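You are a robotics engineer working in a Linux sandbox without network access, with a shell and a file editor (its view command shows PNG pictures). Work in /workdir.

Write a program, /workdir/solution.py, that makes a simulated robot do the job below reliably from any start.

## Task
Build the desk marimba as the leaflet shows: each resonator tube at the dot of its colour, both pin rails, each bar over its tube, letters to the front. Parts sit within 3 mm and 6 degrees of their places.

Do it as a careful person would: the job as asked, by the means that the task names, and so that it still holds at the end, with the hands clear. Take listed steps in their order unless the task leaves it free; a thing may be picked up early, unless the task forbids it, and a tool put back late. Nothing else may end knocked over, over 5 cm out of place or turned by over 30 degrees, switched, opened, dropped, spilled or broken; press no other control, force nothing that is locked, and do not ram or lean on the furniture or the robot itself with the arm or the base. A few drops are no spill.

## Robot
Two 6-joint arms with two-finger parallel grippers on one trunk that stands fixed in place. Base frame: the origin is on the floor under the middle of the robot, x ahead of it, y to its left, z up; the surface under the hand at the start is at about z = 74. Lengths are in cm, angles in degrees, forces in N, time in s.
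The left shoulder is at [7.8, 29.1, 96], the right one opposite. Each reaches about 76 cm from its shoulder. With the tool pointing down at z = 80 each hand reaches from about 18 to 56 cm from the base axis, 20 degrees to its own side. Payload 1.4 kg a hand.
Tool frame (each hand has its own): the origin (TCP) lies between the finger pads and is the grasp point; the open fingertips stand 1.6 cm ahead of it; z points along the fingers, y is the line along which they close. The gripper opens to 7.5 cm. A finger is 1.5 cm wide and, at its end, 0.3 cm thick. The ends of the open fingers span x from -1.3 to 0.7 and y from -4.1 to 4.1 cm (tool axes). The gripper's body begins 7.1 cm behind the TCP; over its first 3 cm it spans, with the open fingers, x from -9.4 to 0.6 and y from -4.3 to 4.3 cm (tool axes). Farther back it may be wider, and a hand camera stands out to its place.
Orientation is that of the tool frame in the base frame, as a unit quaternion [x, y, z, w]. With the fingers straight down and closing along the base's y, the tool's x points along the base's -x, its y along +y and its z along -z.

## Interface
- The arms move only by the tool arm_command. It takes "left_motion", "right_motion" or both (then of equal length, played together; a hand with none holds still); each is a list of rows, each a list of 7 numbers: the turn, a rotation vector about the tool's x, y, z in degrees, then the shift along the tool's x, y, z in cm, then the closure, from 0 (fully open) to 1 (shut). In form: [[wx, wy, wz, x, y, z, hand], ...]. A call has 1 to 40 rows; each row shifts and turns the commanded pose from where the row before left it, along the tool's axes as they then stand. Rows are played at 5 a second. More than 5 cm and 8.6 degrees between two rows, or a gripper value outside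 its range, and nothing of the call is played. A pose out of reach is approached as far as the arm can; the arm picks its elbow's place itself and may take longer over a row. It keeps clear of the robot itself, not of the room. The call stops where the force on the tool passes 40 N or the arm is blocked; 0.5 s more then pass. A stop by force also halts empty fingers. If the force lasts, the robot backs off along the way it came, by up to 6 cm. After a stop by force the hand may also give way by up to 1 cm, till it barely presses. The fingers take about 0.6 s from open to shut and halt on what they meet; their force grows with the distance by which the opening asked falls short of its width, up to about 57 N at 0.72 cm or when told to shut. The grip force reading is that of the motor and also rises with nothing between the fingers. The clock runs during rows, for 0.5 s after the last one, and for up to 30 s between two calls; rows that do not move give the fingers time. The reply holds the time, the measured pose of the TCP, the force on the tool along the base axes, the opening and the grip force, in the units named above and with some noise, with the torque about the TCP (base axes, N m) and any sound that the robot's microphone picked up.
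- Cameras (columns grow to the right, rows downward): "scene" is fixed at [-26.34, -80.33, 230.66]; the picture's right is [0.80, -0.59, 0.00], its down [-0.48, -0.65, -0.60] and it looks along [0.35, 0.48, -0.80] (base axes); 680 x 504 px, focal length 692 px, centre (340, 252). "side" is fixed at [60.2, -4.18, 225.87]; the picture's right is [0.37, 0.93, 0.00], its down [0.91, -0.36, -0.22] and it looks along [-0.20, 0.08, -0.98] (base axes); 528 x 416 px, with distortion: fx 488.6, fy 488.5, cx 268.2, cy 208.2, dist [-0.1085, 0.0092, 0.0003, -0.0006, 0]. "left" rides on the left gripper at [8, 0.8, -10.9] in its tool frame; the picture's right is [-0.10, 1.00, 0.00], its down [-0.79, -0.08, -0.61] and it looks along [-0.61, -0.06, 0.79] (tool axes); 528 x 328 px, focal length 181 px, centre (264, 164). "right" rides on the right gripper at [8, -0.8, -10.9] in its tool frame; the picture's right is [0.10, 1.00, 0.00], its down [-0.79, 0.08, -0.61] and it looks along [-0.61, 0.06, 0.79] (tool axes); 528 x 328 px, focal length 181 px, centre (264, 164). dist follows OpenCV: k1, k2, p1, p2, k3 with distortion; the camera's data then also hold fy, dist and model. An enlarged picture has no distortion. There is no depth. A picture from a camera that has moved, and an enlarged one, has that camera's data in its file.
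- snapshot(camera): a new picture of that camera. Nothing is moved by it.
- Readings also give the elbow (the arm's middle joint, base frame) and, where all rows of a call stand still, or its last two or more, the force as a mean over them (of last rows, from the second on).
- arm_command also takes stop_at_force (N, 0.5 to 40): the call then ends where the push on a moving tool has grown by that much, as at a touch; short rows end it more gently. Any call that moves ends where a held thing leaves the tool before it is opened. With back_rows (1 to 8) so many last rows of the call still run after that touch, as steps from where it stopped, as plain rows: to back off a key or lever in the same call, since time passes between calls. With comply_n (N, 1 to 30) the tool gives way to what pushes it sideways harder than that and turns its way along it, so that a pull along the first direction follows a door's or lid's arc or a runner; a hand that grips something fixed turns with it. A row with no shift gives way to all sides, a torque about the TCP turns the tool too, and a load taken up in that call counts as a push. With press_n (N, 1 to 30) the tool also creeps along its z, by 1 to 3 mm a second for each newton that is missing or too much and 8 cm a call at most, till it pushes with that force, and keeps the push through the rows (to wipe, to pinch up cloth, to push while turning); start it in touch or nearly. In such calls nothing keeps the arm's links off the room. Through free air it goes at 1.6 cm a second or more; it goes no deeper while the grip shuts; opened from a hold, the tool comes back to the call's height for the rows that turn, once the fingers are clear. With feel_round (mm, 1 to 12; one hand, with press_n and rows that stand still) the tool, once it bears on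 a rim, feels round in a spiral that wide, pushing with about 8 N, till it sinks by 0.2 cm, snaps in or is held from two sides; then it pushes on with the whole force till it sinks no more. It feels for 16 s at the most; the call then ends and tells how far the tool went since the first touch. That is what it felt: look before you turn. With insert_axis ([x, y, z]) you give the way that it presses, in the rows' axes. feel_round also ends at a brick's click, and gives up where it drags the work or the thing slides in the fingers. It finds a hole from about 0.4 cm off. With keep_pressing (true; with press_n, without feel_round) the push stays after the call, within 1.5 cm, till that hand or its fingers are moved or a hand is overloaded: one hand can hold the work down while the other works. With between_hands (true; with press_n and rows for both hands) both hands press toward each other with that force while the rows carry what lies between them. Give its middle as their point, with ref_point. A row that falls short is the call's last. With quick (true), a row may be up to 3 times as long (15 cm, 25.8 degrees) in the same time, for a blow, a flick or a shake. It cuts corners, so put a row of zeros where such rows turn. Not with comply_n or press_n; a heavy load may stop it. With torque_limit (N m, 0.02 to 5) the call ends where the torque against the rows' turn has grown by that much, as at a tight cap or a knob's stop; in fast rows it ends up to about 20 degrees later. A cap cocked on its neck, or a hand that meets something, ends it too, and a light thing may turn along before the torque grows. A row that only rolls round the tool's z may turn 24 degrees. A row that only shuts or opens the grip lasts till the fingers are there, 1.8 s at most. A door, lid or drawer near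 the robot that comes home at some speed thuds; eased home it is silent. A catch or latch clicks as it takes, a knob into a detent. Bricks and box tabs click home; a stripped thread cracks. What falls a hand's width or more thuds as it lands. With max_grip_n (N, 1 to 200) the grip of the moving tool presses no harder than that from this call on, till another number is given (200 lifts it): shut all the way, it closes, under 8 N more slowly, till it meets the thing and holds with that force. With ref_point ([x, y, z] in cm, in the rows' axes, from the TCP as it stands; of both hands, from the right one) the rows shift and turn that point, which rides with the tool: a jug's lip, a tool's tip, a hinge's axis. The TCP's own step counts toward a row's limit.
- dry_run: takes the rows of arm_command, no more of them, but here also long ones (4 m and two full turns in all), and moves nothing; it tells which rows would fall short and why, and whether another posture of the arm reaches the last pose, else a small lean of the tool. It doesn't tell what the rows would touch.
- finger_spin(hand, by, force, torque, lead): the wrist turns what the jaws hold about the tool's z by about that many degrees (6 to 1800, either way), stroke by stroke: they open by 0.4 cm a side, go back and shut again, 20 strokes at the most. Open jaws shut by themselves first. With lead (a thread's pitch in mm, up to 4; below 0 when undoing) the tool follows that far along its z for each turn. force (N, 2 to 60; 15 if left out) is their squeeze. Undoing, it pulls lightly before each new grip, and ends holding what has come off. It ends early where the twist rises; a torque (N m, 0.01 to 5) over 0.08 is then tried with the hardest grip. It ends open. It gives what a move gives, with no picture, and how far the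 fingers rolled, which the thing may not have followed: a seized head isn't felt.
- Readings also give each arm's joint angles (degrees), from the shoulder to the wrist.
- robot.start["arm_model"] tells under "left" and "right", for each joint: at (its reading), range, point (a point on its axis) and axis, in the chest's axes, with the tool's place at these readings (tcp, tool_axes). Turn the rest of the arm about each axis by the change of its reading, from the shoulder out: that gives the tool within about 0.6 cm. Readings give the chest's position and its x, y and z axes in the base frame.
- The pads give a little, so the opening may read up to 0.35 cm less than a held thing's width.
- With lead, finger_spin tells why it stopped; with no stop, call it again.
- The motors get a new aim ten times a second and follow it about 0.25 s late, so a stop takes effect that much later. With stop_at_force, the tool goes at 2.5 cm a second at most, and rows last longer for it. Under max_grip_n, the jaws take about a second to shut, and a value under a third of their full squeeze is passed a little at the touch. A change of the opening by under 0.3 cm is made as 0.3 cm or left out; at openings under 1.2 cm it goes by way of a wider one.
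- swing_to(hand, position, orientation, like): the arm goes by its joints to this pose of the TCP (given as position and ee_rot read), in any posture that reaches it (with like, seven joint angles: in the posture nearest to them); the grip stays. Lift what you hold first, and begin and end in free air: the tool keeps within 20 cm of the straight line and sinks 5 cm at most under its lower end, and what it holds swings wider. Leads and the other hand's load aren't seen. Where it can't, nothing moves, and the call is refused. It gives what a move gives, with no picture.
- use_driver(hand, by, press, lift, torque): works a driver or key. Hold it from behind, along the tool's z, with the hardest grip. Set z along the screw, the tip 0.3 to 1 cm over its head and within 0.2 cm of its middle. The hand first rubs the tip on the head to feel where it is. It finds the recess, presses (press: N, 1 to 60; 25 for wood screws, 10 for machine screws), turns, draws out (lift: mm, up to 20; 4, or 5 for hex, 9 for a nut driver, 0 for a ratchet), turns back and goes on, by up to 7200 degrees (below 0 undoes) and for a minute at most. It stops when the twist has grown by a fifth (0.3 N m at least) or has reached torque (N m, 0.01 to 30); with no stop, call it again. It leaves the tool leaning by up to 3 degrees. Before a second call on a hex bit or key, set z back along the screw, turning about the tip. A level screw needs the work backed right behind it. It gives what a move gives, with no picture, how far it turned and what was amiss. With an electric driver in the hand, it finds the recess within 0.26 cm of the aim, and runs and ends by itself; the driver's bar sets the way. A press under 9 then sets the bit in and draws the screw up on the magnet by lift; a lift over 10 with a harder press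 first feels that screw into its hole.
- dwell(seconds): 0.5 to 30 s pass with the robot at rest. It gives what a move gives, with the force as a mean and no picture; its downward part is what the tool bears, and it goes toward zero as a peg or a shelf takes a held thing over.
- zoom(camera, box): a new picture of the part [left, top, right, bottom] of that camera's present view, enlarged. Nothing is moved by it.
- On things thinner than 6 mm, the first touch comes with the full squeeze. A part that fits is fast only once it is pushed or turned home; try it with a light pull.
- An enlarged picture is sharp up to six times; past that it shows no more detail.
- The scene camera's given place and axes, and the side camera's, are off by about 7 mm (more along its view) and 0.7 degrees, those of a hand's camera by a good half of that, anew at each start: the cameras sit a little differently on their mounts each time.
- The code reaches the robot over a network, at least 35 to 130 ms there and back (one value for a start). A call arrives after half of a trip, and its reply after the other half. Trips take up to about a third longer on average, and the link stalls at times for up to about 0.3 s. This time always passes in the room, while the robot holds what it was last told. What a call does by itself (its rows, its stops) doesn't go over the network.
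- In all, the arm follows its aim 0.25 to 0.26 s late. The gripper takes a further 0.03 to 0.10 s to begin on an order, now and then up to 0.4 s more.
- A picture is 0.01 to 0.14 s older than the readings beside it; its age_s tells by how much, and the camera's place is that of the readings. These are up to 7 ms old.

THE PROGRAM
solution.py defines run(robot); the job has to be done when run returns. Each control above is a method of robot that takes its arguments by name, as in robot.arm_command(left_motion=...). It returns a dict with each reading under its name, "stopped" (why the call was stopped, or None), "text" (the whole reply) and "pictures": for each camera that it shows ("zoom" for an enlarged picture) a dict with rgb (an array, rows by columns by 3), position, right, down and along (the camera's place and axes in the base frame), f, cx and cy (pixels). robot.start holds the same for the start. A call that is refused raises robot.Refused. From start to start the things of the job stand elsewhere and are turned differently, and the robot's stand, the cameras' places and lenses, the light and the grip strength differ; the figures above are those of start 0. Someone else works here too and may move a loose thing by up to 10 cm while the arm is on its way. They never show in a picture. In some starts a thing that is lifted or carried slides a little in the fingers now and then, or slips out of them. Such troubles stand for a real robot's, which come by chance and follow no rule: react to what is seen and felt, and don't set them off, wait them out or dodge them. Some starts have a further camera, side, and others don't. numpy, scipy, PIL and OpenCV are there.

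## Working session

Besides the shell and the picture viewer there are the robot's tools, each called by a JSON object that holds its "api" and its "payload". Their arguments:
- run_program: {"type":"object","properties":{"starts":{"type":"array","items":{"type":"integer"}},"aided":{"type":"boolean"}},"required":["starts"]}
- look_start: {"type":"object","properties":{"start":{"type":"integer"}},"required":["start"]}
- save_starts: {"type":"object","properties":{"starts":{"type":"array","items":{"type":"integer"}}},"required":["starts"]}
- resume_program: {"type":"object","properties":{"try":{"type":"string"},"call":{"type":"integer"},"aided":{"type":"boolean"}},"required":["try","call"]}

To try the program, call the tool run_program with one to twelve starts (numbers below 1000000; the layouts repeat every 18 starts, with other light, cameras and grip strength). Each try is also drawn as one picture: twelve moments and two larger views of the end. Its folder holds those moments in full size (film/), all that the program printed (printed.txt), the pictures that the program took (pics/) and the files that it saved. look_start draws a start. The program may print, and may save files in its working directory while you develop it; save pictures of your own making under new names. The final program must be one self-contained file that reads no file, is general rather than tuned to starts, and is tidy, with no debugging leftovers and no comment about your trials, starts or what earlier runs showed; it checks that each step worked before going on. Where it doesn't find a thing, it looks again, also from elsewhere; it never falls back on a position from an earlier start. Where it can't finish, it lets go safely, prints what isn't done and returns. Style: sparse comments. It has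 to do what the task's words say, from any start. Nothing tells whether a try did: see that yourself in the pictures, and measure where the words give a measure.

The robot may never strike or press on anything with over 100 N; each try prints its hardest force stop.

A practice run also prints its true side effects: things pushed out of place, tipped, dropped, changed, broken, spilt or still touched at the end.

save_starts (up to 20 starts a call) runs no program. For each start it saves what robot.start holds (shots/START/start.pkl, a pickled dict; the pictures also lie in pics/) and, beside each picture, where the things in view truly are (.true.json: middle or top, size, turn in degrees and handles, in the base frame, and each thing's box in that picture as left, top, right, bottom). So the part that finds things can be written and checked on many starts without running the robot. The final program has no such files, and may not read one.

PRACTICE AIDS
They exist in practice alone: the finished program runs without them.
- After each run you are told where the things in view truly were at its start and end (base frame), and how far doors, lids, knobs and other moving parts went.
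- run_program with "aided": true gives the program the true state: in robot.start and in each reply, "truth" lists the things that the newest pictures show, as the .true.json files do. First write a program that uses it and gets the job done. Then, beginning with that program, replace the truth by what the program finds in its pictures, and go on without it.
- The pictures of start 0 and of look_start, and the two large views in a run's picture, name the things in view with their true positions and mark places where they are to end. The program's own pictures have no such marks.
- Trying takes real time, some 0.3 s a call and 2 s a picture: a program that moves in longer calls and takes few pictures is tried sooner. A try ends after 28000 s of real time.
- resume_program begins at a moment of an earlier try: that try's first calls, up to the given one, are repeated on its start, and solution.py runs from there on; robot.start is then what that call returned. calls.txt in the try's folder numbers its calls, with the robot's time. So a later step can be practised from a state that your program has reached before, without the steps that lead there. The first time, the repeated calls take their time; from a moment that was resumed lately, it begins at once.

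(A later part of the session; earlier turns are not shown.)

```bash
cd /workdir && cat src/a_*.py src/b_*.py src/c_*.py
```

```text
"""Builds the desk marimba: tubes, then pin rails, then bars.

Parts are found by fitting 3-D models to the hand cameras' pictures. A held part and the frame
are fitted in the same pictures, so their relative pose does not depend on the arm's readings.
"""
import itertools
from collections import Counter, namedtuple
from functools import cached_property

import cv2
import numpy as np
from scipy.spatial.transform import Rotation

# ---------------------------------------------------------------- rigid poses

UP = np.array([0.0, 0.0, 1.0])
DOWNWARD = np.diag([-1.0, 1.0, -1.0])


def rigid(rot=np.eye(3), at=(0, 0, 0)):
    pose = np.eye(4)
    pose[:3, :3], pose[:3, 3] = rot, at
    return pose


def turn(*degrees):
    return Rotation.from_rotvec(np.ravel(degrees), degrees=True).as_matrix()


def turn_of(rot):
    return Rotation.from_matrix(rot[:3, :3]).as_rotvec(degrees=True)


def pointing(yaw, tilt=0.0, roll=0.0):
    """Tool axes with the fingers down, tipped away from the hand's camera by tilt."""
    return Rotation.from_euler("ZXY", [yaw, roll, -tilt], degrees=True).as_matrix() @ DOWNWARD


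def planar(x, y, z, yaw=0.0):
    return rigid(turn(0, 0, yaw), (x, y, z))


def inverse(pose):
    return rigid(pose[:3, :3].T, -pose[:3, :3].T @ pose[:3, 3])


def apply(pose, points):
    return np.asarray(points, float) @ pose[:3, :3].T + pose[:3, 3]


def carry(poses, points):
    """The points as each of the poses carries them."""
    return np.asarray(points) @ poses[:, :3, :3].transpose(0, 2, 1) + poses[:, None, :3, 3]


def shifted(pose, by):
    return rigid(pose[:3, :3], pose[:3, 3] + by)


def raised(pose, by):
    return shifted(pose, by * UP)


def turned(pose, rot, about):
    return rigid(rot @ pose[:3, :3], rot @ (pose[:3, 3] - about) + about)


def blend(a, b, share):
    rot = a[:3, :3] @ turn(share * turn_of(a[:3, :3].T @ b[:3, :3]))
    return rigid(rot, a[:3, 3] + share * (b[:3, 3] - a[:3, 3]))


def norm(v):
    return np.linalg.norm(v, axis=-1)


def unit(v):
    return v / np.maximum(norm(v), 1e-9)[..., None]


def wrap(degrees):
    return (degrees + 180) % 360 - 180


def heading(v):
    return np.degrees(np.arctan2(v[1], v[0]))


def lean(pose):
    return np.degrees(np.arccos(np.clip(pose[2, 2], -1, 1)))


def ring(x, y, z, radius, count):
    a = (np.arange(count) + 0.5) * 2 * np.pi / count
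    return np.stack([x + radius * np.cos(a), y + radius * np.sin(a), np.full(count, float(z))], 1)


def grid(xs, ys, zs):
    return np.array(list(itertools.product(xs, ys, zs)), float)


# ---------------------------------------------------------------- the kit

TABLE = 74.0
COLOURS = ("red", "orange", "yellow", "green", "teal", "blue", "purple", "pink")
GREY, BLACK, WOOD, ROSE, FELT, BRASS, METAL, BORE = range(8, 16)

# Per material: hue, saturation and log brightness against the table. Light hardly changes the hue.
HUE, SATURATION, BRIGHTNESS = np.array([
    (-28, 0.35, -0.7), (-5, 0.32, -0.45), (20, 0.29, -0.3), (90, 0.24, -0.85),
    (151, 0.25, -0.6), (-166, 0.29, -0.7), (-125, 0.19, -0.55), (-59, 0.145, -0.25),
    (0, 0, -0.05), (0, 0, -1.5), (5, 0.13, -0.5), (-14, 0.16, -1.05),
    (116, 0.12, -0.95), (13, 0.30, -1.0), (0, 0, -0.7), (-14, 0.10, -2.0)], np.float32).T
HUE_AXIS = np.exp(1j * np.radians(HUE))
SPREADS = np.stack([0.022 + 0.15 * SATURATION, np.where(SATURATION, 0.009, 0.022), np.where(SATURATION, 0.65, 0.5)])
SPREADS[:, METAL], SPREADS[:, BORE] = (0.025, 0.025, 0.9), (0.08, 0.04, 0.6)
CONTRAST = ~np.eye(len(HUE), dtype=bool)
CONTRAST[[GREY, METAL, WOOD, BRASS], [METAL, GREY, BRASS, WOOD]] = False

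PITCH = 4.1
STATIONS = (np.arange(8) - 3.5) * PITCH
PLATE_TOP, BOARD_TOP, DOWEL_TOP, DOWEL_X = 7.42, 8.0, 9.82, 17.6
COLLAR, FELT_TOP, PIN_TOP = 1.42, 1.62, 4.22
PAD = np.array([0.0, 0.0, 1.1])
TILTS = (-20, -10, 0, 10, 20, 27, 34)

Solid = namedtuple("Solid", "material x y half low high round taper holes lining")


def box(material, x, y, width, depth, low, high, holes=(), lining=BORE):
    return Solid(material, x, y, (width / 2, depth / 2), low, high, False, 0, holes, lining)


def rod(material, x, y, radius, low, high, holes=(), taper=0):
    return Solid(material, x, y, (radius, radius), low, high, True, taper, holes, METAL)


def peg(material, x, y, radius, low, high):
    return [rod(material, x, y, radius, low, high - 0.25), rod(material, x, y, radius, high - 0.25, high, taper=0.4)]


def corners_of(solids):
    return np.vstack([grid((s.x - s.half[0], s.x + s.half[0]), (s.y - s.half[1], s.y + s.half[1]),
                           (s.low, s.high)) for s in solids])


class Lie:
    """A way in which a part rests on the table, with the grasps that suit it.

    It is found by its key material. The fingers close on its width at one of the holds, and spins are
    the turns that leave it alike. A fallen part is to be brought into the lie named then, and may
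    touch down there tipped by one of the tips. Makeshifts only serve to get it out of a tight spot.
    """

    def __init__(self, key, width=0, holds=(), tilts=TILTS, yaws=(90, -90), rolls=(0,), spins=(0,),
                 rest=np.eye(4), then=None, tips=(0,)):
        self.key, self.width, self.rest, self.then, self.tips, self.makeshifts = key, width, rest, then, tips, []
        self.spins = np.array([planar(0, 0, 0, spin) for spin in spins])
        grasps, awkward = [], []
        for hold, yaw, tilt, roll in itertools.product(holds, yaws[:1] if 180 in spins else yaws, tilts, rolls):
            rot = rest[:3, :3].T @ pointing(yaw, tilt, roll)
            grasps.append(rigid(rot, hold - rot @ PAD + 0.01 * abs(roll) * UP))
            awkward.append(((tilt - 8) / 25) ** 2 + (norm(hold[:2]) / 3.3) ** 2 + 0.4 * abs(roll))
        self.grasps, self.awkward = np.array(grasps), np.array(awkward) * (0.4 if then else 1)


class Body:
    """A piece of the kit; pose is where it was last seen.

    A part's seat is its place on the frame, entry the height over the seat at which it meets
    its hole or pins, feet the points that must then line up, and width what the fingers are to span.
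    """
    least_edges = 25

    def __init__(self, name, solids):
        self.name, self.solids = name, solids
        self.low, self.high = corners_of(solids).min(0), corners_of(solids).max(0)
        self.shell = grid(*(np.linspace(a, b, 2 + int((b - a) / 2.5)) for a, b in zip(self.low, self.high)))
        self.pose, self.lie, self.width, self.seated = None, None, None, False

    @property
    def centre(self):
        return apply(self.pose, (self.low + self.high) / 2)

    def coincides(self, pose, other):
        """Whether another piece of its kind is on the map where this one would be in that pose."""
        middle = apply(inverse(pose), other.centre)
        return type(other) is type(self) and norm(middle - np.clip(middle, self.low, self.high)) < 0.4

    def find_lie(self):
        spins = self.lies[0].spins
        fits = np.array([(self.pose @ spins)[:, 2, :3] @ lie.rest[2, :3] for lie in self.lies])
        lie, spin = np.unravel_index(fits.round(6).argmax(), fits.shape)
        self.lie, self.pose = self.lies[lie], self.pose @ spins[spin]


class Frame(Body):
    least_edges = 100

    def __init__(self):
        solids = [box(BLACK, 0, 0, 33.44, 6.76, PLATE_TOP - 0.5, PLATE_TOP,
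                      [(x, 0, 1.58) for x in STATIONS], BLACK)]
        solids += [rod(k, x, -2.6, 0.56, PLATE_TOP, PLATE_TOP + 0.06) for k, x in enumerate(STATIONS)]
        solids += [box(WOOD, 0, y, 33.44, 0.9, 0.9, 3.2) for y in (-4.0, 4.0)]
        for x, depth, dowel in ((-DOWEL_X, 15.1, 5.8), (DOWEL_X, 11.8, 4.14)):
            solids.append(box(WOOD, x, 0, 1.76, depth, 0.4, BOARD_TOP))
            solids += [s for y in (-dowel, dowel) for s in peg(METAL, x, y, 0.3, BOARD_TOP, DOWEL_TOP)]
        super().__init__("frame", solids)
        self.lies = [Lie(key) for key in (0, 3, 5, 7, WOOD)]


class Tube(Body):
    feet, play = np.zeros((1, 3)), 0.08

    def __init__(self, k):
        height = (7.35, 6.5, 5.7, 5.3, 4.6, 4.0, 3.5, 3.3)[k]
        neck, bore = height - COLLAR, [(0, 0, 1.38)]
        super().__init__(f"{COLOURS[k]} tube", [rod(k, 0, 0, 1.8, height - 0.09, height, bore, 0.7),
                                                rod(k, 0, 0, 1.8, neck, height - 0.09, bore),
                                                rod(METAL, 0, 0, 1.5, 0, neck)])
        self.seat, self.entry = planar(STATIONS[k], 0, PLATE_TOP - neck), neck
        hold, steep, spins = np.array([0, 0, height - 0.85]), (-42, -35, -28, *TILTS, 41, 47), range(0, 360, 15)
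        upright = Lie(k, 3.6, [hold], spins=spins)
        lying = Lie(k, 3.6, [hold], steep, rest=rigid(turn(heading((0.3, neck)), 0, 0), 1.5 * UP),
                    then=upright, tips=(-8, 0, 8))
        across = Lie(k, 3.5, [hold + (0, 0.3, 0), 0.8 * UP], rest=lying.rest, then=lying)
        along = Lie(k, height + 0.2, [height / 2 * UP + (0, 0.4, 0)], yaws=(0, 180), rest=lying.rest, then=lying)
        lying.makeshifts = [lie for lie in (across, along) if lie.width < 7]
        inverted = Lie(k, 3.6, [hold - 0.3 * UP], steep, spins=spins, rest=rigid(turn(180, 0, 0), height * UP),
                       then=lying, tips=(-20, 0, 20))
        self.lies = upright, lying, inverted


class Rail(Body):
    """Held by two neighbouring pins, so that the camera sees both of its ends."""
    feet, play, least_edges = grid((-DOWEL_X, DOWEL_X), [0], [0]), 0.1, 70

    def __init__(self, side):
        solids = [box(WOOD, 0, 0, 37.0, 1.54, 0, 1.4, [(x, 0, 0.31) for x in self.feet[:, 0]]),
                  box(FELT, 0, 0, 32.7, 1.15, 1.4, FELT_TOP)]
        solids += [s for x in STATIONS for s in peg(BRASS, x, 0, 0.19, FELT_TOP, PIN_TOP)]
        super().__init__("rear rail" if side > 0 else "front rail", solids)
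        self.seat, self.entry = planar(0, side * 4.968, BOARD_TOP, -side * 2.7), DOWEL_TOP - BOARD_TOP
        span, gaps, tilts = PITCH + 0.38, PITCH * np.arange(-2, 3), (-30, *TILTS, 41)
        upright = Lie(FELT, span, grid(gaps, [0], [2.8]), tilts, spins=(0, 180))
        self.lies = upright, Lie(WOOD, span, grid(gaps, [0.2], [3.45]), tilts,
                                 rest=rigid(turn(90, 0, 0), 0.77 * UP), then=upright, tips=(0, 18))


class Bar(Body):
    play = 0.12

    def __init__(self, k):
        length = 20.5 - 0.7 * k
        self.feet = grid([0], (-0.276 * length, 0.276 * length), [0])
        super().__init__(f"{COLOURS[k]} bar", [
            box(ROSE, 0, 0, 3.4, length, 0, 1.5, [(0, y, 0.3) for y in self.feet[:, 1]]),
            rod(k, 0, 1.7 - length / 2, 1.07, 1.5, 1.51)])
        self.seat, self.entry = planar(STATIONS[k], 0, BOARD_TOP + FELT_TOP), PIN_TOP - FELT_TOP
        holds = grid([0], (1.9 - length / 2, -2.5, 0, 2.5, length / 2 - 1.9), [0.95])
        upright = Lie(k, 3.4, holds, rolls=(-10, 0, 10))
        self.lies = upright, Lie(ROSE, 3.4, holds[::4] - 0.3 * UP, (-28, *TILTS),
                                 rest=rigid(turn(180, 0, 0), 1.5 * UP), then=upright, tips=(-72, 72))
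# ---------------------------------------------------------------- seeing


def cast(solid, origin, rays):
    """Depth at which each ray meets the solid, inf where it misses."""
    o = origin - (solid.x, solid.y, 0)
    rays = np.where(np.abs(rays) < 1e-9, 1e-9, rays)
    a, b = (solid.low - o[2]) / rays[:, 2], (solid.high - o[2]) / rays[:, 2]
    near, far = np.minimum(a, b), np.maximum(a, b)
    if solid.round:
        radius, growth = solid.half[0] - solid.taper * (o[2] - solid.low), -solid.taper * rays[:, 2]
        square, middle = (rays[:, :2] ** 2).sum(1) - growth ** 2, radius * growth - rays[:, :2] @ o[:2]
        root = np.sqrt(np.maximum(middle ** 2 - square * (o[:2] @ o[:2] - radius ** 2), 0))
        near = np.maximum(near, (middle - root) / square)
        far = np.minimum(far, np.where(square > 0, (middle + root) / square, np.inf))
    else:
        for i in (0, 1):
            a, b = (-solid.half[i] - o[i]) / rays[:, i], (solid.half[i] - o[i]) / rays[:, i]
            near, far = np.maximum(near, np.minimum(a, b)), np.minimum(far, np.maximum(a, b))
    hit = (near < far) & (near > 0)
    in_hole = np.zeros(len(rays), bool)
    for x, y, radius in solid.holes:
        enters = norm(o[:2] + near[:, None] * rays[:, :2] - (x, y)) < radius
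        leaves = norm(o[:2] + far[:, None] * rays[:, :2] - (x, y)) < radius
        hit &= ~(enters & leaves)
        in_hole |= enters
    return np.where(hit, near, np.inf), in_hole


def trace(bodies, eye, rays):
    """Depth, material and running number of the solid that each ray meets first."""
    depth, material, owner = np.full(len(rays), np.inf), np.full(len(rays), GREY), np.full(len(rays), -1)
    numbers = itertools.count()
    for solids, pose in bodies:
        origin, local = apply(inverse(pose), eye), rays @ pose[:3, :3]
        directions = unit(local)
        for solid, number in zip(solids, numbers):
            middle = (solid.x, solid.y, (solid.low + solid.high) / 2) - origin
            size = solid.half[0] ** 2 + solid.half[1] ** 2 + (solid.high - solid.low) ** 2 / 4
            near = np.flatnonzero((directions @ middle) ** 2 > middle @ middle - size)
            if len(near):
                d, in_hole = cast(solid, origin, local[near])
                first = d < depth[near]
                near, in_hole = near[first], in_hole[first]
                depth[near] = d[first]
                material[near] = np.where(in_hole, solid.lining, solid.material)
                owner[near] = np.where(in_hole, -1, number)
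    return depth, material, owner


def outline(solid, eye, step=0.25):
    """The solid's edges as seen from the eye, each as the middles and directions of its short pieces."""
    edges, base = [], (solid.x, solid.y, 0)

    def line(a, b):
        a, b = np.add(a, base), np.add(b, base)
        count = 1 + int(norm(b - a) / step)
        edges.append((a + np.outer((np.arange(count) + 0.5) / count, b - a), np.tile((b - a) / count, (count, 1))))

    def circle(x, y, z, radius):
        rim = ring(x, y, z, radius, max(14, int(2 * np.pi * radius / step)))
        edges.append((rim + base, (rim - (x, y, z))[:, [1, 0, 2]] * (-1, 1, 0) * 2 * np.pi / len(rim)))

    levels = (solid.high, solid.low) if solid.high - solid.low > 0.1 else (solid.high,)
    if solid.round:
        radius = {z: solid.half[0] - solid.taper * (z - solid.low) for z in (solid.low, solid.high, eye[2])}
        for z in levels:
            circle(0, 0, z, radius[z])
        to_eye = eye[:2] - (solid.x, solid.y)
        if norm(to_eye) > abs(radius[eye[2]]):
            for side in (-1, 1):
                a = np.radians(heading(to_eye)) + side * np.arccos(radius[eye[2]] / norm(to_eye))
                line(*[(radius[z] * np.cos(a), radius[z] * np.sin(a), z) for z in (solid.low, solid.high)])
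    else:
        corners = np.array([(-1, -1), (1, -1), (1, 1), (-1, 1)]) * solid.half
        for a, b in zip(corners, np.roll(corners, 1, 0)):
            line((*a, solid.low), (*a, solid.high))
            for z in levels:
                line((*a, z), (*b, z))
    for (x, y, radius), z in itertools.product(solid.holes, levels):
        circle(x, y, z, radius)
    return edges


def shade(rgb):
    """Chroma, as a complex number whose angle is the hue, and log brightness of white-balanced colours."""
    red, green, blue = np.moveaxis(rgb + 0.03, -1, 0)
    total = red + green + blue
    return (0.707 * (red - blue) + 0.408j * (2 * green - red - blue)) / total, np.log(total / 3)


def likeness(chroma, brightness, material):
    turned_chroma, lighter = chroma / HUE_AXIS[material], brightness - BRIGHTNESS[material]
    full, spread = SATURATION[material], SPREADS[:, material]
    paler = turned_chroma.real - np.clip(turned_chroma.real, full * np.exp(-1.4 * np.maximum(lighter, 0)), full)
    grain = 0.003 * np.exp(-brightness)
    distance = ((paler / np.hypot(spread[0], grain)) ** 2 + (lighter / spread[2]) ** 2
                + (turned_chroma.imag / np.hypot(spread[1] + 0.03 * abs(chroma), grain)) ** 2)
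    return np.square(np.square(1 / (1 + distance / 6)))


class View:
    """One picture, with the camera's pose in the base frame."""

    def __init__(self, picture, pose, white, hidden=()):
        self.rgb = picture["rgb"].astype(np.float32) / np.asarray(white, np.float32)
        self.f, self.centre = picture["f"], np.array([picture["cx"], picture["cy"]])
        self.size = np.array(self.rgb.shape[1::-1])
        self.pose = pose
        self.free = np.ones(self.rgb.shape[:2], np.uint8)
        for corners in hidden:
            hull = cv2.convexHull(np.clip(self.project(corners), -1e4, 1e4).astype(np.int32))
            cv2.fillConvexPoly(self.free, hull, 0)
        self.free[[0, 1, -2, -1]] = 0
        self.free[:, [0, 1, -2, -1]] = 0

    def project(self, points):
        q = (points - self.pose[:3, 3]) @ self.pose[:3, :3]
        return self.centre + self.f * q[..., :2] / np.maximum(q[..., 2:], 0.05)

    def rays(self, pixels):
        flat = (pixels - self.centre) / self.f
        return np.c_[flat, np.ones(len(flat))] @ self.pose[:3, :3].T

    def at_height(self, pixels, z):
        rays = self.rays(pixels)
        depth = (z - self.pose[2, 3]) / np.minimum(rays[:, 2], -1e-3)
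        return self.pose[:3, 3] + rays * depth[:, None]

    def cells(self, pixels):
        cell = np.clip(pixels, 0, self.size - 1).astype(int)
        return cell[..., 1], cell[..., 0]

    def sees(self, pixels):
        return self.free[self.cells(pixels)] > 0

    def colours(self, pixels):
        pixels = (pixels - 0.5).astype(np.float32)
        return cv2.remap(self.rgb, pixels[..., 0], pixels[..., 1], cv2.INTER_LINEAR,
                         borderMode=cv2.BORDER_REPLICATE)

    @cached_property
    def shares(self):
        """For each material, how likely each pixel shows it."""
        shades = shade(cv2.GaussianBlur(self.rgb, (0, 0), 0.7))
        like = np.stack([likeness(*shades, material) for material in range(len(HUE))])
        return like / (like.sum(0) + 1e-4)


Edges = namedtuple("Edges", "points normals inner outer clean body worth")


def visible_edges(view, bodies, others):
    """Points on the bodies' edges that part two materials; clean ones have no other edge close by.

    Bodies and others are lists of (solids, pose); others only hide or back the edges.
    The points of a long edge are worth less each, as they tend to be mistaken together.
    """
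    eye = view.pose[:3, 3]
    placed = [(solid, pose) for solids, pose in bodies for solid in solids]
    lines = [(apply(pose, middles), directions @ pose[:3, :3].T, np.full(len(middles), number))
             for number, (solid, pose) in enumerate(placed)
             for middles, directions in outline(solid, apply(inverse(pose), eye))]
    points, pieces, owners = map(np.concatenate, zip(*lines))
    line = np.repeat(np.arange(len(lines)), [len(middles) for middles, _, _ in lines])
    pixels = view.project(points)
    strokes = 100 * (view.project(points + 0.01 * pieces) - pixels)
    keep = np.diff(np.cumsum(norm(strokes) * view.sees(pixels)) // 3.5, prepend=0) > 0
    points, pixels, owners, line = points[keep], pixels[keep], owners[keep], line[keep]
    normals = unit(strokes[keep])[:, ::-1] * (1, -1)
    rays = view.rays(np.vstack([pixels + s * normals for s in (-2.0, -0.3, 0.3, 2.0)]))
    depth, material, owner = (table.reshape(4, -1) for table in trace([*bodies, *others], eye, rays))
    flip = owner[1] != owners
    normals[flip] *= -1
    for table in (depth, material, owner):
        table[:, flip] = table[::-1, flip]
    own_depth = (points - eye) @ view.pose[:3, 2]
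    keep = ((owner[1] == owners) & CONTRAST[material[0], material[3]] & CONTRAST[material[1], material[2]]
            & (depth[1] > own_depth - 0.6) & (depth[2] > own_depth - 0.3)
            & view.sees(pixels - 4 * normals) & view.sees(pixels + 4 * normals))
    clean = (material[0] == material[1]) & (material[2] == material[3])
    body = np.repeat(np.arange(len(bodies)), [len(solids) for solids, _ in bodies])[owners]
    worth = 1.5 / (1 + np.bincount(line, keep)[line] / 16)
    return Edges(*(column[keep] for column in (points, normals, material[0], material[3], clean, body, worth)))


def match_edges(view, edges, reach):
    """Offset along each normal, in pixels, of the matching edge, and how sure the match is."""
    pixels, normals = view.project(edges.points), edges.normals
    steps = np.arange(-reach - 3, reach + 4.0)
    line = pixels[:, None] + steps[:, None] * normals[:, None]
    along = (normals[:, ::-1] * (1, -1))[:, None]
    rgb = (view.colours(line - along) + view.colours(line) + view.colours(line + along)) / 3
    shades = shade(rgb)
    own, other = likeness(*shades, edges.inner[:, None]), likeness(*shades, edges.outer[:, None])
    inside = own / (own + other + 0.003)
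    outside = (other + 0.001) / (own + other + 0.003)
    slope = norm(rgb[:, 2:] - rgb[:, :-2])
    contrast = slope / (norm(rgb[:, 2:] + rgb[:, :-2]) / 2 + 0.1)
    left, mid, right = slope[:, 1:-3], slope[:, 2:-2], slope[:, 3:-1]
    seen = view.sees(line)
    typical = np.maximum(inside[:, 1:-5], inside[:, :-6]) * np.maximum(outside[:, 5:-1], outside[:, 6:])
    # Sheen and exposure change a colour, but hardly the way in which it differs from its neighbour.
    found, known = (np.stack([chroma.real, chroma.imag, 0.15 * brightness], -1)
                    for chroma, brightness in (shades, (SATURATION * HUE_AXIS, BRIGHTNESS)))
    expected = unit(known[edges.inner] - known[edges.outer])
    agreement = (unit(found[:, 1:-5] - found[:, 5:-1]) * expected[:, None]).sum(-1)
    sure = (np.maximum(typical, 0.3 * np.maximum(agreement, 0) ** 4) * np.tanh(contrast[:, 2:-2] / 0.2)
            * ((mid >= left) & (mid > right) & seen[:, :-6] & seen[:, 6:]))
    best = np.argmax(sure * np.exp(-0.7 * (steps[3:-3] / reach) ** 2), 1)
    at = np.arange(len(best)), best
    fine = 0.5 * (right[at] - left[at]) / np.maximum(2 * mid[at] - left[at] - right[at], 1e-6)
    return steps[3:-3][best] + np.clip(fine, -0.5, 0.5), sure[at]


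def edge_terms(pose, view, edges, local, target, sure, reach, tighten, plays):
    """Per edge point: how it moves with the pose, its error, its weight, whether it is in place, its body."""
    points, blur = apply(pose, local), np.where(edges.clean, 0, 1.2)
    error = ((target - view.project(points)) * edges.normals).sum(1)
    q = (points - view.pose[:3, 3]) @ view.pose[:3, :3]
    pull = np.c_[edges.normals, -(edges.normals * q[:, :2]).sum(1) / q[:, 2]] * (view.f / q[:, 2:])
    pull = pull @ view.pose[:3, :3].T
    spread = np.hypot(max(0.6, tighten * reach), blur)
    weight = edges.worth * sure / (1 + (error / spread) ** 2) ** 1.5 / (1 + spread ** 2 + 2 * blur)
    weight *= np.where(edges.inner < len(COLOURS), 1 + min(tighten * reach, 3) ** 2, 1)
    close = (sure > 0) & (np.abs(error) < np.hypot(np.maximum(1, (0.07 + plays[edges.body]) * view.f / q[:, 2]), blur))
    return np.c_[np.radians(np.cross(points - pose[:3, 3], pull)), pull], error, weight, close, edges.body


def hue_votes(matches):
    """How many of the kit's colours show inside the edges as they should, less those that show otherwise."""
    chroma = np.zeros(len(HUE), complex)
    for view, edges, *_ in matches:
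        inside = view.rgb[view.cells(view.project(edges.points) - 2 * edges.normals)]
        np.add.at(chroma, edges.inner, shade(inside)[0])
    shown = np.flatnonzero(abs(chroma[:len(COLOURS)]) > 0.4)
    hues = (chroma[shown, None] / HUE_AXIS[:len(COLOURS)]).real.argmax(1)
    return 2 * (hues == shown).sum() - len(shown)


Fit = namedtuple("Fit", "pose quality count score spread hues")


def fit(views, bodies, pose, loose, others, search):
    """Refines the pose of joined bodies, each given as (solids, place, play), by their edges.

    loose gives the doubt in the starting pose about (degrees) and along (cm) its own axes.
    Quality is the share of the expected edges that was found in place, and is low as well
    if those are missing that fix the body in some one direction. Score is the number found
    less the number missing, and spread the pose's covariance.
    """
    start, plays = pose, np.array([play for _, _, play in bodies])
    axes = np.kron(np.eye(2), pose[:3, :3]) / loose
    weight = axes @ axes.T
    for span in [s for s in (search, search, search / 2, search / 4) if s > 0.2] + [0.2, 0.15]:
        placed, matches = [(solids, pose @ at) for solids, at, _ in bodies], []
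        for view in views:
            edges = visible_edges(view, placed, others)
            if len(edges.points):
                scale = view.f / np.median((edges.points - view.pose[:3, 3]) @ view.pose[:3, 2])
                reach = int(np.clip(span * scale, 3, 45))
                offset, sure = match_edges(view, edges, reach)
                target = view.project(edges.points) + offset[:, None] * edges.normals
                matches.append((view, edges, apply(inverse(pose), edges.points), target, sure * (sure > 0.12), reach))
        if sum(np.count_nonzero(match[4]) for match in matches) < 8:
            return Fit(pose, 0.0, 0, 0, None, 0)
        for tighten in (0.6, 0.4, 0.25, 0.15, 0.15):
            drift = np.r_[turn_of(pose[:3, :3] @ start[:3, :3].T), pose[:3, 3] - start[:3, 3]]
            terms = map(np.concatenate, zip(*(edge_terms(pose, *match, tighten, plays) for match in matches)))
            rows, errors, weights, close, owners = terms
            lhs, rhs = weight.copy(), -weight @ drift
            for owner in np.unique(owners):
                own = owners == owner
                weighted = rows[own].T * weights[own]
                give = np.eye(6) + weighted @ rows[own] * (plays[owner] * np.array([4, 4, 4, 1, 1, 0.5])) ** 2
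                weighted = np.linalg.solve(give, weighted)
                lhs, rhs = lhs + weighted @ rows[own], rhs + weighted @ errors[own]
            change = np.linalg.solve(lhs, rhs)
            pose = rigid(turn(change[:3]) @ pose[:3, :3], pose[:3, 3] + change[3:])
    worth = np.concatenate([edges.worth for _, edges, *_ in matches])
    pulls = unit(rows[:, 3:])[:, :2] * np.sqrt(worth)[:, None]
    shares = np.linalg.solve(pulls.T @ pulls + 2 * np.eye(2), pulls[close].T @ pulls[close] + 1.3 * np.eye(2))
    quality = min(np.average(close, weights=worth), 1.4 * np.linalg.eigvals(shares).real.min())
    return Fit(pose, quality, len(close), worth @ (2 * close - 1), np.linalg.inv(lhs), hue_votes(matches))


def probes(solids, rest):
    """Points on top of a resting body, by material, and points just beside it."""
    corners = apply(rest, corners_of(solids))
    low, high = corners.min(0) - 1.5, corners.max(0) + 1.5
    xs, ys = np.arange(low[0], high[0], 0.2), np.arange(low[1], high[1], 0.2)
    eye = 2000 * UP
    rays = unit(grid(xs, ys, [0]) - eye)
    depth, material, _ = trace([(solids, rest)], eye, rays)
    plain = np.isin(material, (GREY, METAL))
    points = eye + rays * np.where(plain, np.median(depth[~plain]), depth)[:, None]
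    away = cv2.distanceTransform(plain.reshape(len(xs), -1).astype(np.uint8), cv2.DIST_L2, 3).ravel()
    rng = np.random.default_rng(0)
    groups = {m: rng.permutation(points[material == m])[:int(2 * np.sqrt((material == m).sum()))]
              for m in np.unique(material) if m not in (GREY, METAL, BORE, BRASS)}
    return groups, rng.permutation(points[(away > 3) & (away < 6)])[:40]


def candidates(view, solids, rest, key, allowed, most):
    """Likely poses of a body that lies as in rest, but anywhere and turned any way."""
    groups, beside = probes(solids, rest)
    anchor = groups[key][np.argmin(norm(groups[key] - groups[key].mean(0)))]
    seeds = view.at_height(np.argwhere((view.shares[key] > 0.4) & (view.free > 0))[:, ::-1] + 0.5, anchor[2])
    seeds = seeds[allowed(seeds)]
    for cell in (0.3, 0.5, 0.8, 1.2, 2.0):
        seeds = seeds[np.unique(np.round(seeds[:, :2] / cell), axis=0, return_index=True)[1]]
        if len(seeds) < 350:
            break
    if not len(seeds):
        return []
    own = view.shares[list(groups)].sum(0)
    tests = [(points, view.shares[m], np.sqrt(len(points))) for m, points in groups.items()]
    tests.append((beside, 1 - own, 5.0))
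    yaws = np.arange(0, 360, np.degrees(0.5 / norm(beside - anchor).max()))
    scores = np.zeros((len(yaws), len(seeds)))
    for score, yaw in zip(scores, yaws):
        rot = turn(0, 0, yaw)
        for points, share, weight in tests:
            cells = view.cells(view.project(seeds[:, None] + (points - anchor) @ rot.T))
            score += weight * np.log(np.where(view.free[cells], share[cells], 0.3).mean(1) + 0.05)
    scores = np.exp(scores / sum(t[2] for t in tests))
    poses, extent = [], np.abs(corners_of(solids)).max(0) + 0.8
    for flat in np.argsort(-scores, axis=None)[:3000]:
        i, j = np.unravel_index(flat, scores.shape)
        if scores[i, j] < 0.35 or len(poses) >= most:
            break
        rot = turn(0, 0, yaws[i])
        pose = rigid(rot, seeds[j] - rot @ anchor) @ rest
        if all((np.abs(apply(inverse(other), pose[:3, 3])) > extent).any() for other in poses):
            poses.append(pose)
            if 45 < lean(rest) < 135:
                poses.append(turned(pose, turn(0, 0, 180), seeds[j]))
    return poses
```

```bash
cd /workdir && cat src/d_*.py src/e_*.py
```

```text
# ---------------------------------------------------------------- the arms' geometry

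HANDS = ("left", "right")
SIDE = {"left": 1, "right": -1}
UPPER_ARM, FOREARM, WRIST_LINK, ELBOW_STRAIGHT = 26.4, 25.23, 7.4, 13.77
WRIST = np.array([-4.4, 0, -16.63])
CAMERA_BLOCK = np.array([8.8, 0, -12.3])
ARM_BASE = {hand: np.array([6.0, 30.0 * SIDE[hand], 96.0]) for hand in HANDS}
BASE_PLATE = np.array([(-16.4, -42.3, 78.4), (16.4, 42.3, 84.7)])
FULL_GAP = 7.5


def joint_angles(hand, poses):
    """Swing, shoulder, elbow, wrist pitch, wrist yaw and roll for tool poses (..., 4, 4)."""
    x, y, z = (poses[..., :3, i] for i in range(3))
    wrist = poses[..., :3, 3] + poses[..., :3, :3] @ WRIST - ARM_BASE[hand]
    out = unit(wrist * (1, 1, 0))
    pitch = np.arctan2((z * out).sum(-1), z[..., 2]) % (2 * np.pi)
    r = (wrist * out).sum(-1) - 2.0 - WRIST_LINK * np.sin(pitch)
    h = wrist[..., 2] - WRIST_LINK * np.cos(pitch)
    cosine = (r * r + h * h - UPPER_ARM ** 2 - FOREARM ** 2) / (2 * UPPER_ARM * FOREARM)
    bend = np.arccos(np.clip(cosine, -1, 1))
    shoulder = np.arctan2(r, h) - np.arctan2(FOREARM * np.sin(bend), UPPER_ARM + FOREARM * np.cos(bend))
    elbow = bend + np.radians(ELBOW_STRAIGHT)
    hinge = -np.cos(pitch)[..., None] * out + np.sin(pitch)[..., None] * UP
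    return np.degrees(np.stack([
        np.arctan2(out[..., 1], out[..., 0]), shoulder, elbow - np.maximum(cosine - 1, 0),
        pitch - shoulder - elbow, np.arcsin(np.clip((z * np.cross(UP, out)).sum(-1), -1, 1)),
        np.arctan2((hinge * y).sum(-1), -(hinge * x).sum(-1))], -1))


def reach_margin(hand, poses):
    """Degrees that the tightest joint has left, or their like in stretch; below zero is out of reach."""
    q = joint_angles(hand, poses)
    joints = np.minimum(q - (-120, -40, 0, -88, -70, -118), (120, 118, 168, 88, 70, 118) - q).min(-1)
    slack = (UPPER_ARM + FOREARM) * (1 - np.cos(np.radians(q[..., 2] - ELBOW_STRAIGHT) / 2)) - 0.6
    tip = poses[..., :2, 3] - ARM_BASE[hand][:2]
    apart = np.minimum(norm(tip) - 11, norm(tip + poses[..., :2, :3] @ CAMERA_BLOCK) - 9)
    return np.minimum(joints, 5 * np.minimum(slack, apart))


def plate_room(points):
    return norm(points - np.clip(points, *BASE_PLATE))


def sight_room(tools, spots):
    """By how much the hand camera's line of sight to a spot passes the robot's base plate."""
    eyes = tools[..., :3, 3] + tools[..., :3, :3] @ CAMERA_BLOCK
    return np.min([plate_room(eyes + share * (spots - eyes)) for share in np.linspace(0.1, 0.8, 12)], 0)


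def run_up(hand, pose):
    """A pose just above, from which every joint turns past its friction on the way down."""
    nudged = np.array([pose @ rigid(turn(step[:3]), step[3:]) for step in 0.01 * np.eye(6)])
    slopes = (joint_angles(hand, nudged) - joint_angles(hand, pose)) / 0.01
    step = np.linalg.lstsq(slopes.T, (-0.35, -1.2, -1.8, 3.0, 0.8, 0.8), rcond=None)[0].clip(-2.5, 2.5)
    return pose @ rigid(turn(step[:3]), step[3:])


def crossing(hand, start, end):
    """Poses along a straight way on which the wrist's joints turn evenly, and so within their range."""
    ends = joint_angles(hand, np.array([start, end]))
    wrists = np.c_[ends[:, 1:4].sum(1), -ends[:, 4], ends[:, 5]]
    count = 2 + int(max(norm(end[:3, 3] - start[:3, 3]) / 3, norm(wrists[1] - wrists[0]) / 6))
    poses = []
    for at, angles in zip(np.linspace(start[:3, 3], end[:3, 3], count), np.linspace(*wrists, count)):
        rot, out = Rotation.from_euler("YXZ", angles, degrees=True).as_matrix(), (at - ARM_BASE[hand])[:2]
        aside = np.degrees(np.arcsin(np.clip(rot[1] @ WRIST / norm(out), -1, 1)))
        poses.append(rigid(turn(0, 0, heading(out) + aside) @ rot, at))
    return poses


def wrist_motor(hand, poses):
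    """Points near the end of the motor that stands out from the wrist, for each tool pose."""
    wrist = carry(poses, [WRIST])[:, 0]
    side = unit(np.cross(UP, wrist - ARM_BASE[hand]))
    hinge = unit(np.cross(poses[:, :3, 2], side))
    return wrist[:, None] + grid([8.3], (-2, 0, 2), (-2, 0, 2)) @ np.stack([hinge, side, np.cross(hinge, side)], 1)


def finger(side, gap, faces=(0, 1)):
    """Points on a finger's inner (0) and outer (1) face, in the tool frame."""
    levels = (-7.0, -5.5, -4.0, -2.0, 0.0, 1.5)
    points = []
    for z in (1.5, 1.0, 0.5, *range(0, -8, -1)):
        back = np.interp(z, levels, (-9.5, -8.4, -5.2, -3.2, -1.9, -1.2))
        thickness = np.interp(z, levels, (2.5, 2.5, 1.7, 0.9, 0.6, 0.3))
        points.append(grid(np.linspace(back, 0.65, 5), [side * (gap / 2 + f * thickness) for f in faces], [z]))
    return np.vstack(points)


def gripper(gap):
    """Points on the outside of the hand, in the tool frame."""
    return np.vstack([finger(-1, gap, [1]), finger(1, gap, [1]),
                      grid(np.linspace(-9.4, 0.6, 4), np.linspace(-4.3, 4.3, 4), [-7.1]),
                      grid((-9.4, 0.6), (-4.3, 4.3), [-9]), *(ring(-4.4, 0, z, 5, 6) for z in (-14, -19, -24)),
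                      CAMERA_BLOCK + grid((-1.4, 1.4), (-2, 2), (-1.4, 1.4)), [(4, 0, -11)]])


# ---------------------------------------------------------------- driving an arm

# Parts of a hand camera's field: left, top, right, bottom.
WHOLE, MIDDLE, FINGERTIPS = (0, 0, 1, 1), (0.17, 0, 0.83, 0.66), (0.32, 0.28, 0.68, 0.64)
HALVES = (0, 0, 0.6, 0.6), (0.4, 0, 1, 0.6)


class Setback(Exception):
    """A step did not work out."""


class Arm:
    """One arm and its camera. Poses are true ones: the readings' tilt and height errors are learnt."""

    def __init__(self, robot, hand):
        self.robot, self.hand = robot, hand
        self.note(robot.start)
        picture = robot.start["pictures"].get(hand) or self.picture(WHOLE)
        self.size = picture["rgb"].shape[1::-1]
        axes = Rotation.from_matrix(np.transpose([picture[k] for k in ("right", "down", "along")]))
        self.mount = inverse(self.reading) @ rigid(axes.as_matrix(), picture["position"])
        self.white = np.percentile(picture["rgb"], 85, axis=(0, 1))
        self.home = rigid(pointing(0), (26, 38 * SIDE[hand], 98))
        self.opening, self.held, self.grip = FULL_GAP, None, None
        self.postures, self.errors, self.weights = np.zeros((0, 6)), np.zeros((0, 3)), np.zeros((0, 3))

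    def note(self, reply):
        rot = Rotation.from_quat(reply[f"{self.hand}_ee_rot"]).as_matrix()
        self.reading = rigid(rot, reply[f"{self.hand}_position"])
        self.gap = reply[f"{self.hand}_finger_gap"]
        self.force = np.array(reply[f"{self.hand}_ft_force"])

    def kinship(self, postures):
        return 1 + np.exp(-0.5 * (norm(postures[..., None, :] - self.postures) / 70) ** 2)

    def corrected(self, poses, sign=1):
        """True poses for readings or, with sign -1, the readings that give true poses."""
        q = joint_angles(self.hand, poses)
        error = sign * self.kinship(q) @ self.weights
        tilt = Rotation.from_rotvec(q[..., :1] * UP, degrees=True).apply(error * (1, 1, 0))
        poses = poses.copy()
        poses[..., :3, :3] = Rotation.from_rotvec(tilt, degrees=True).as_matrix() @ poses[..., :3, :3]
        poses[..., 2, 3] += error[..., 2]
        return poses

    def learn(self, change):
        """Takes in that the hand is truly tilted about x and y, and higher, by so much more."""
        q = joint_angles(self.hand, self.reading)
        error = self.kinship(q) @ self.weights + turn(0, 0, -q[0]) @ change
        apart = norm(self.postures - q) > 8
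        self.postures, self.errors = np.vstack([self.postures[apart], q]), np.vstack([self.errors[apart], error])
        noise = np.diag(np.r_[np.full(apart.sum(), 0.02), 1e-5])
        self.weights = np.linalg.solve(self.kinship(self.postures) + noise, self.errors)

    @property
    def pose(self):
        return self.corrected(self.reading)

    def margin(self, poses):
        """Both the true joints and their readings have to stay in range."""
        return np.minimum(reach_margin(self.hand, poses), reach_margin(self.hand, self.corrected(poses, -1)))

    def within_reach(self, pose, margin=2):
        """The pose, moved toward or away from the arm's base as little as is needed to reach it."""
        out = unit((apply(pose, WRIST) - ARM_BASE[self.hand]) * (1, 1, 0))
        shifts = np.arange(-25, 25, 0.25)
        poses = np.array([shifted(pose, s * out) for s in shifts])
        return poses[np.argmax(np.minimum(self.margin(poses), margin) - 0.01 * np.abs(shifts))]

    def play(self, steps, rest=1, **options):
        closure = max(1 - self.opening / FULL_GAP, 0)
        steps = np.diff(np.cumsum([np.zeros(6), *steps, *np.zeros((rest, 6))], 0).round(2), axis=0)
        rows = [[*step, float(closure)] for step in steps.round(2).tolist()]
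        for first in range(0, len(rows), 40):
            reply = self.robot.arm_command(**{f"{self.hand}_motion": rows[first:first + 40]}, **options)
            self.note(reply)
            if self.held:
                self.held.pose = self.pose @ self.grip
                if self.gap < 0.6 * self.held.width:
                    part, self.held = self.held, None
                    raise Setback(f"the {part.name} slipped out")
            if reply["stopped"] and "stop_at_force" in options:
                return
            if reply["stopped"]:
                raise Setback(f"the {self.hand} arm was stopped: {reply['stopped']}")

    def follow(self, poses, pace=3.2, **options):
        steps, last = [], self.reading
        for pose in poses:
            start, aim = last, self.corrected(pose, -1)
            whole = inverse(start) @ aim
            count = 1 + int(max(norm(whole[:3, 3]), norm(turn_of(whole)) / 2.5) / pace)
            for i in range(count):
                reached = blend(start, aim, (i + 1) / count)
                step, last = inverse(last) @ reached, reached
                steps.append([*turn_of(step), *step[:3, 3]])
        self.play(steps, **options)

    def settle(self, target, points, within, rounds=3):
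        """Comes down to the target, always the same way so that friction acts alike, till the points are there."""
        start = run_up(self.hand, target)
        for _ in range(rounds):
            self.follow([start, start, target], 0.7)
            off = apply(self.pose, points) - apply(target, points)
            if norm(off * (1, 1, 0.4)).max() < within:
                break

    @property
    def outside(self):
        """Points on the hand and on what it holds, in the tool frame."""
        points = gripper(max(self.gap, self.opening))
        return np.vstack([points, apply(self.grip, self.held.shell)]) if self.held else points

    def over(self, pose, height, room=None):
        """A pose so much higher, within reach and, the higher the more, clear of the robot's base plate."""
        room = min(0.45 * height, 2.2) if room is None else room
        points = apply(raised(pose, height), self.outside)
        out = next((x for x in np.arange(0, 8, 0.25) if plate_room(points + (x, 0, 0)).min() >= room), 8)
        return self.within_reach(shifted(pose, (out, 0, height)), min(2 * room - 2, 2))

    def travel(self, target, level):
        """Goes up until all is above the level, then across, to as near over the target as the arm gets."""
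        def lack(pose):
            return max(0, level - apply(pose, self.outside)[:, 2].min())

        up = lack(self.pose)
        rise = [self.over(self.pose, height) for height in (*np.arange(3, up, 3), up)]
        end = self.over(target, lack(target), 2.2)
        across = [self.within_reach(raised(pose, lack(pose))) for pose in crossing(self.hand, rise[-1], end)]
        self.follow(rise[:-1] + across)
        log("travel", self.hand, show(end), "off", self.pose[:3, 3] - end[:3, 3], joint_angles(self.hand, self.reading).round())  #dbg
        if norm(self.pose[:3, 3] - end[:3, 3]) > 1:
            self.follow([end])
        if norm(self.pose[:3, 3] - end[:3, 3]) > 4:
            raise Setback(f"the {self.hand} arm fell short")

    def swing_home(self):
        aim = self.corrected(self.home, -1)
        self.note(self.robot.swing_to(hand=self.hand, position=aim[:3, 3].tolist(),
                                      orientation=Rotation.from_matrix(aim[:3, :3]).as_quat().tolist()))

    def open_to(self, gap):
        self.opening, self.held = min(gap, FULL_GAP), None
        self.play([], rest=3)

    def shut(self, force=40):
        self.opening = 0.0
        self.play([], rest=6, max_grip_n=force)

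    def picture(self, crop):
        if crop == WHOLE:
            return self.robot.snapshot(camera=self.hand)["pictures"][self.hand]
        corners = [round(share * side) for share, side in zip(crop, 2 * self.size)]
        return self.robot.zoom(camera=self.hand, box=corners)["pictures"]["zoom"]

    def look(self, *crops):
        """Views of the given parts of the camera's field."""
        tool = self.pose
        pad = grid((-0.15, 0.15), (-0.1, 0.1), (0.2,))
        hidden = [(finger(side, self.gap)[:, None] + pad).reshape(-1, 3) for side in (-1, 1)]
        hidden = [apply(tool, points) for points in hidden + [grid((-9.4, 1.5), (-4.8, 4.8), (-6.5, -12))]]
        return [View(self.picture(crop), tool @ self.mount, self.white, hidden) for crop in crops]

    def calibrate(self):
        """Finds the camera's white from the table and its place on the hand from the fingertips."""
        whites, brightest = [], 0
        for tilt, inward in ((30, 15), (-12, 15), (15, 7), (0, 0)):
            place = self.home[:3, 3] + (tilt / 4, -SIDE[self.hand] * inward, 0)
            self.travel(rigid(pointing(0, tilt), place), TABLE + 18)
            view = self.look(WHOLE)[0]
            pixels = view.project(grid(np.arange(26, 52.0), SIDE[self.hand] * np.arange(10, 44.0), [TABLE]))
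            colours = view.rgb[view.cells(pixels[view.sees(pixels)])] * self.white
            whites.append(np.median(colours[colours.sum(1) >= np.percentile(colours.sum(1), 60)], 0))
            close = self.picture(FINGERTIPS)
            brightest = np.maximum(brightest, cv2.GaussianBlur(close["rgb"], (0, 0), 1))
        self.white = np.median(whites, 0)
        view = View({**close, "rgb": brightest}, self.mount, self.white)
        cv2.imwrite(f"tips_{self.hand}.png", brightest[..., ::-1])  #dbg
        light = view.rgb.max(2)
        _, labels = cv2.connectedComponents((light < np.percentile(light, (8, 60)) @ (0.6, 0.4)).astype(np.uint8))
        lhs, rhs = np.zeros((3, 3)), np.zeros(3)
        for side, roots in zip((-1, 1), np.array_split(labels[-1], 2)):
            cells = np.argwhere(labels == np.bincount(roots[roots > 0], minlength=1).argmax())
            top = cells[cells[:, 0] < cells[:, 0].min() + 7]
            ray = unit(view.rays(np.array([[top[:, 1].mean() + 0.5, top[:, 0].min()]]))[0])
            across = np.eye(3) - np.outer(ray, ray)
            lhs, rhs = lhs + across, rhs + across @ (0.5, side * (self.gap / 2 + 0.12), 1.5)
        place = np.linalg.lstsq(lhs, rhs, rcond=None)[0]
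        log("mount", self.hand, self.gap, place - self.mount[:3, 3], self.white)  #dbg
        if norm(place - self.mount[:3, 3]) < 2.6:
            self.mount[:3, 3] = place
```

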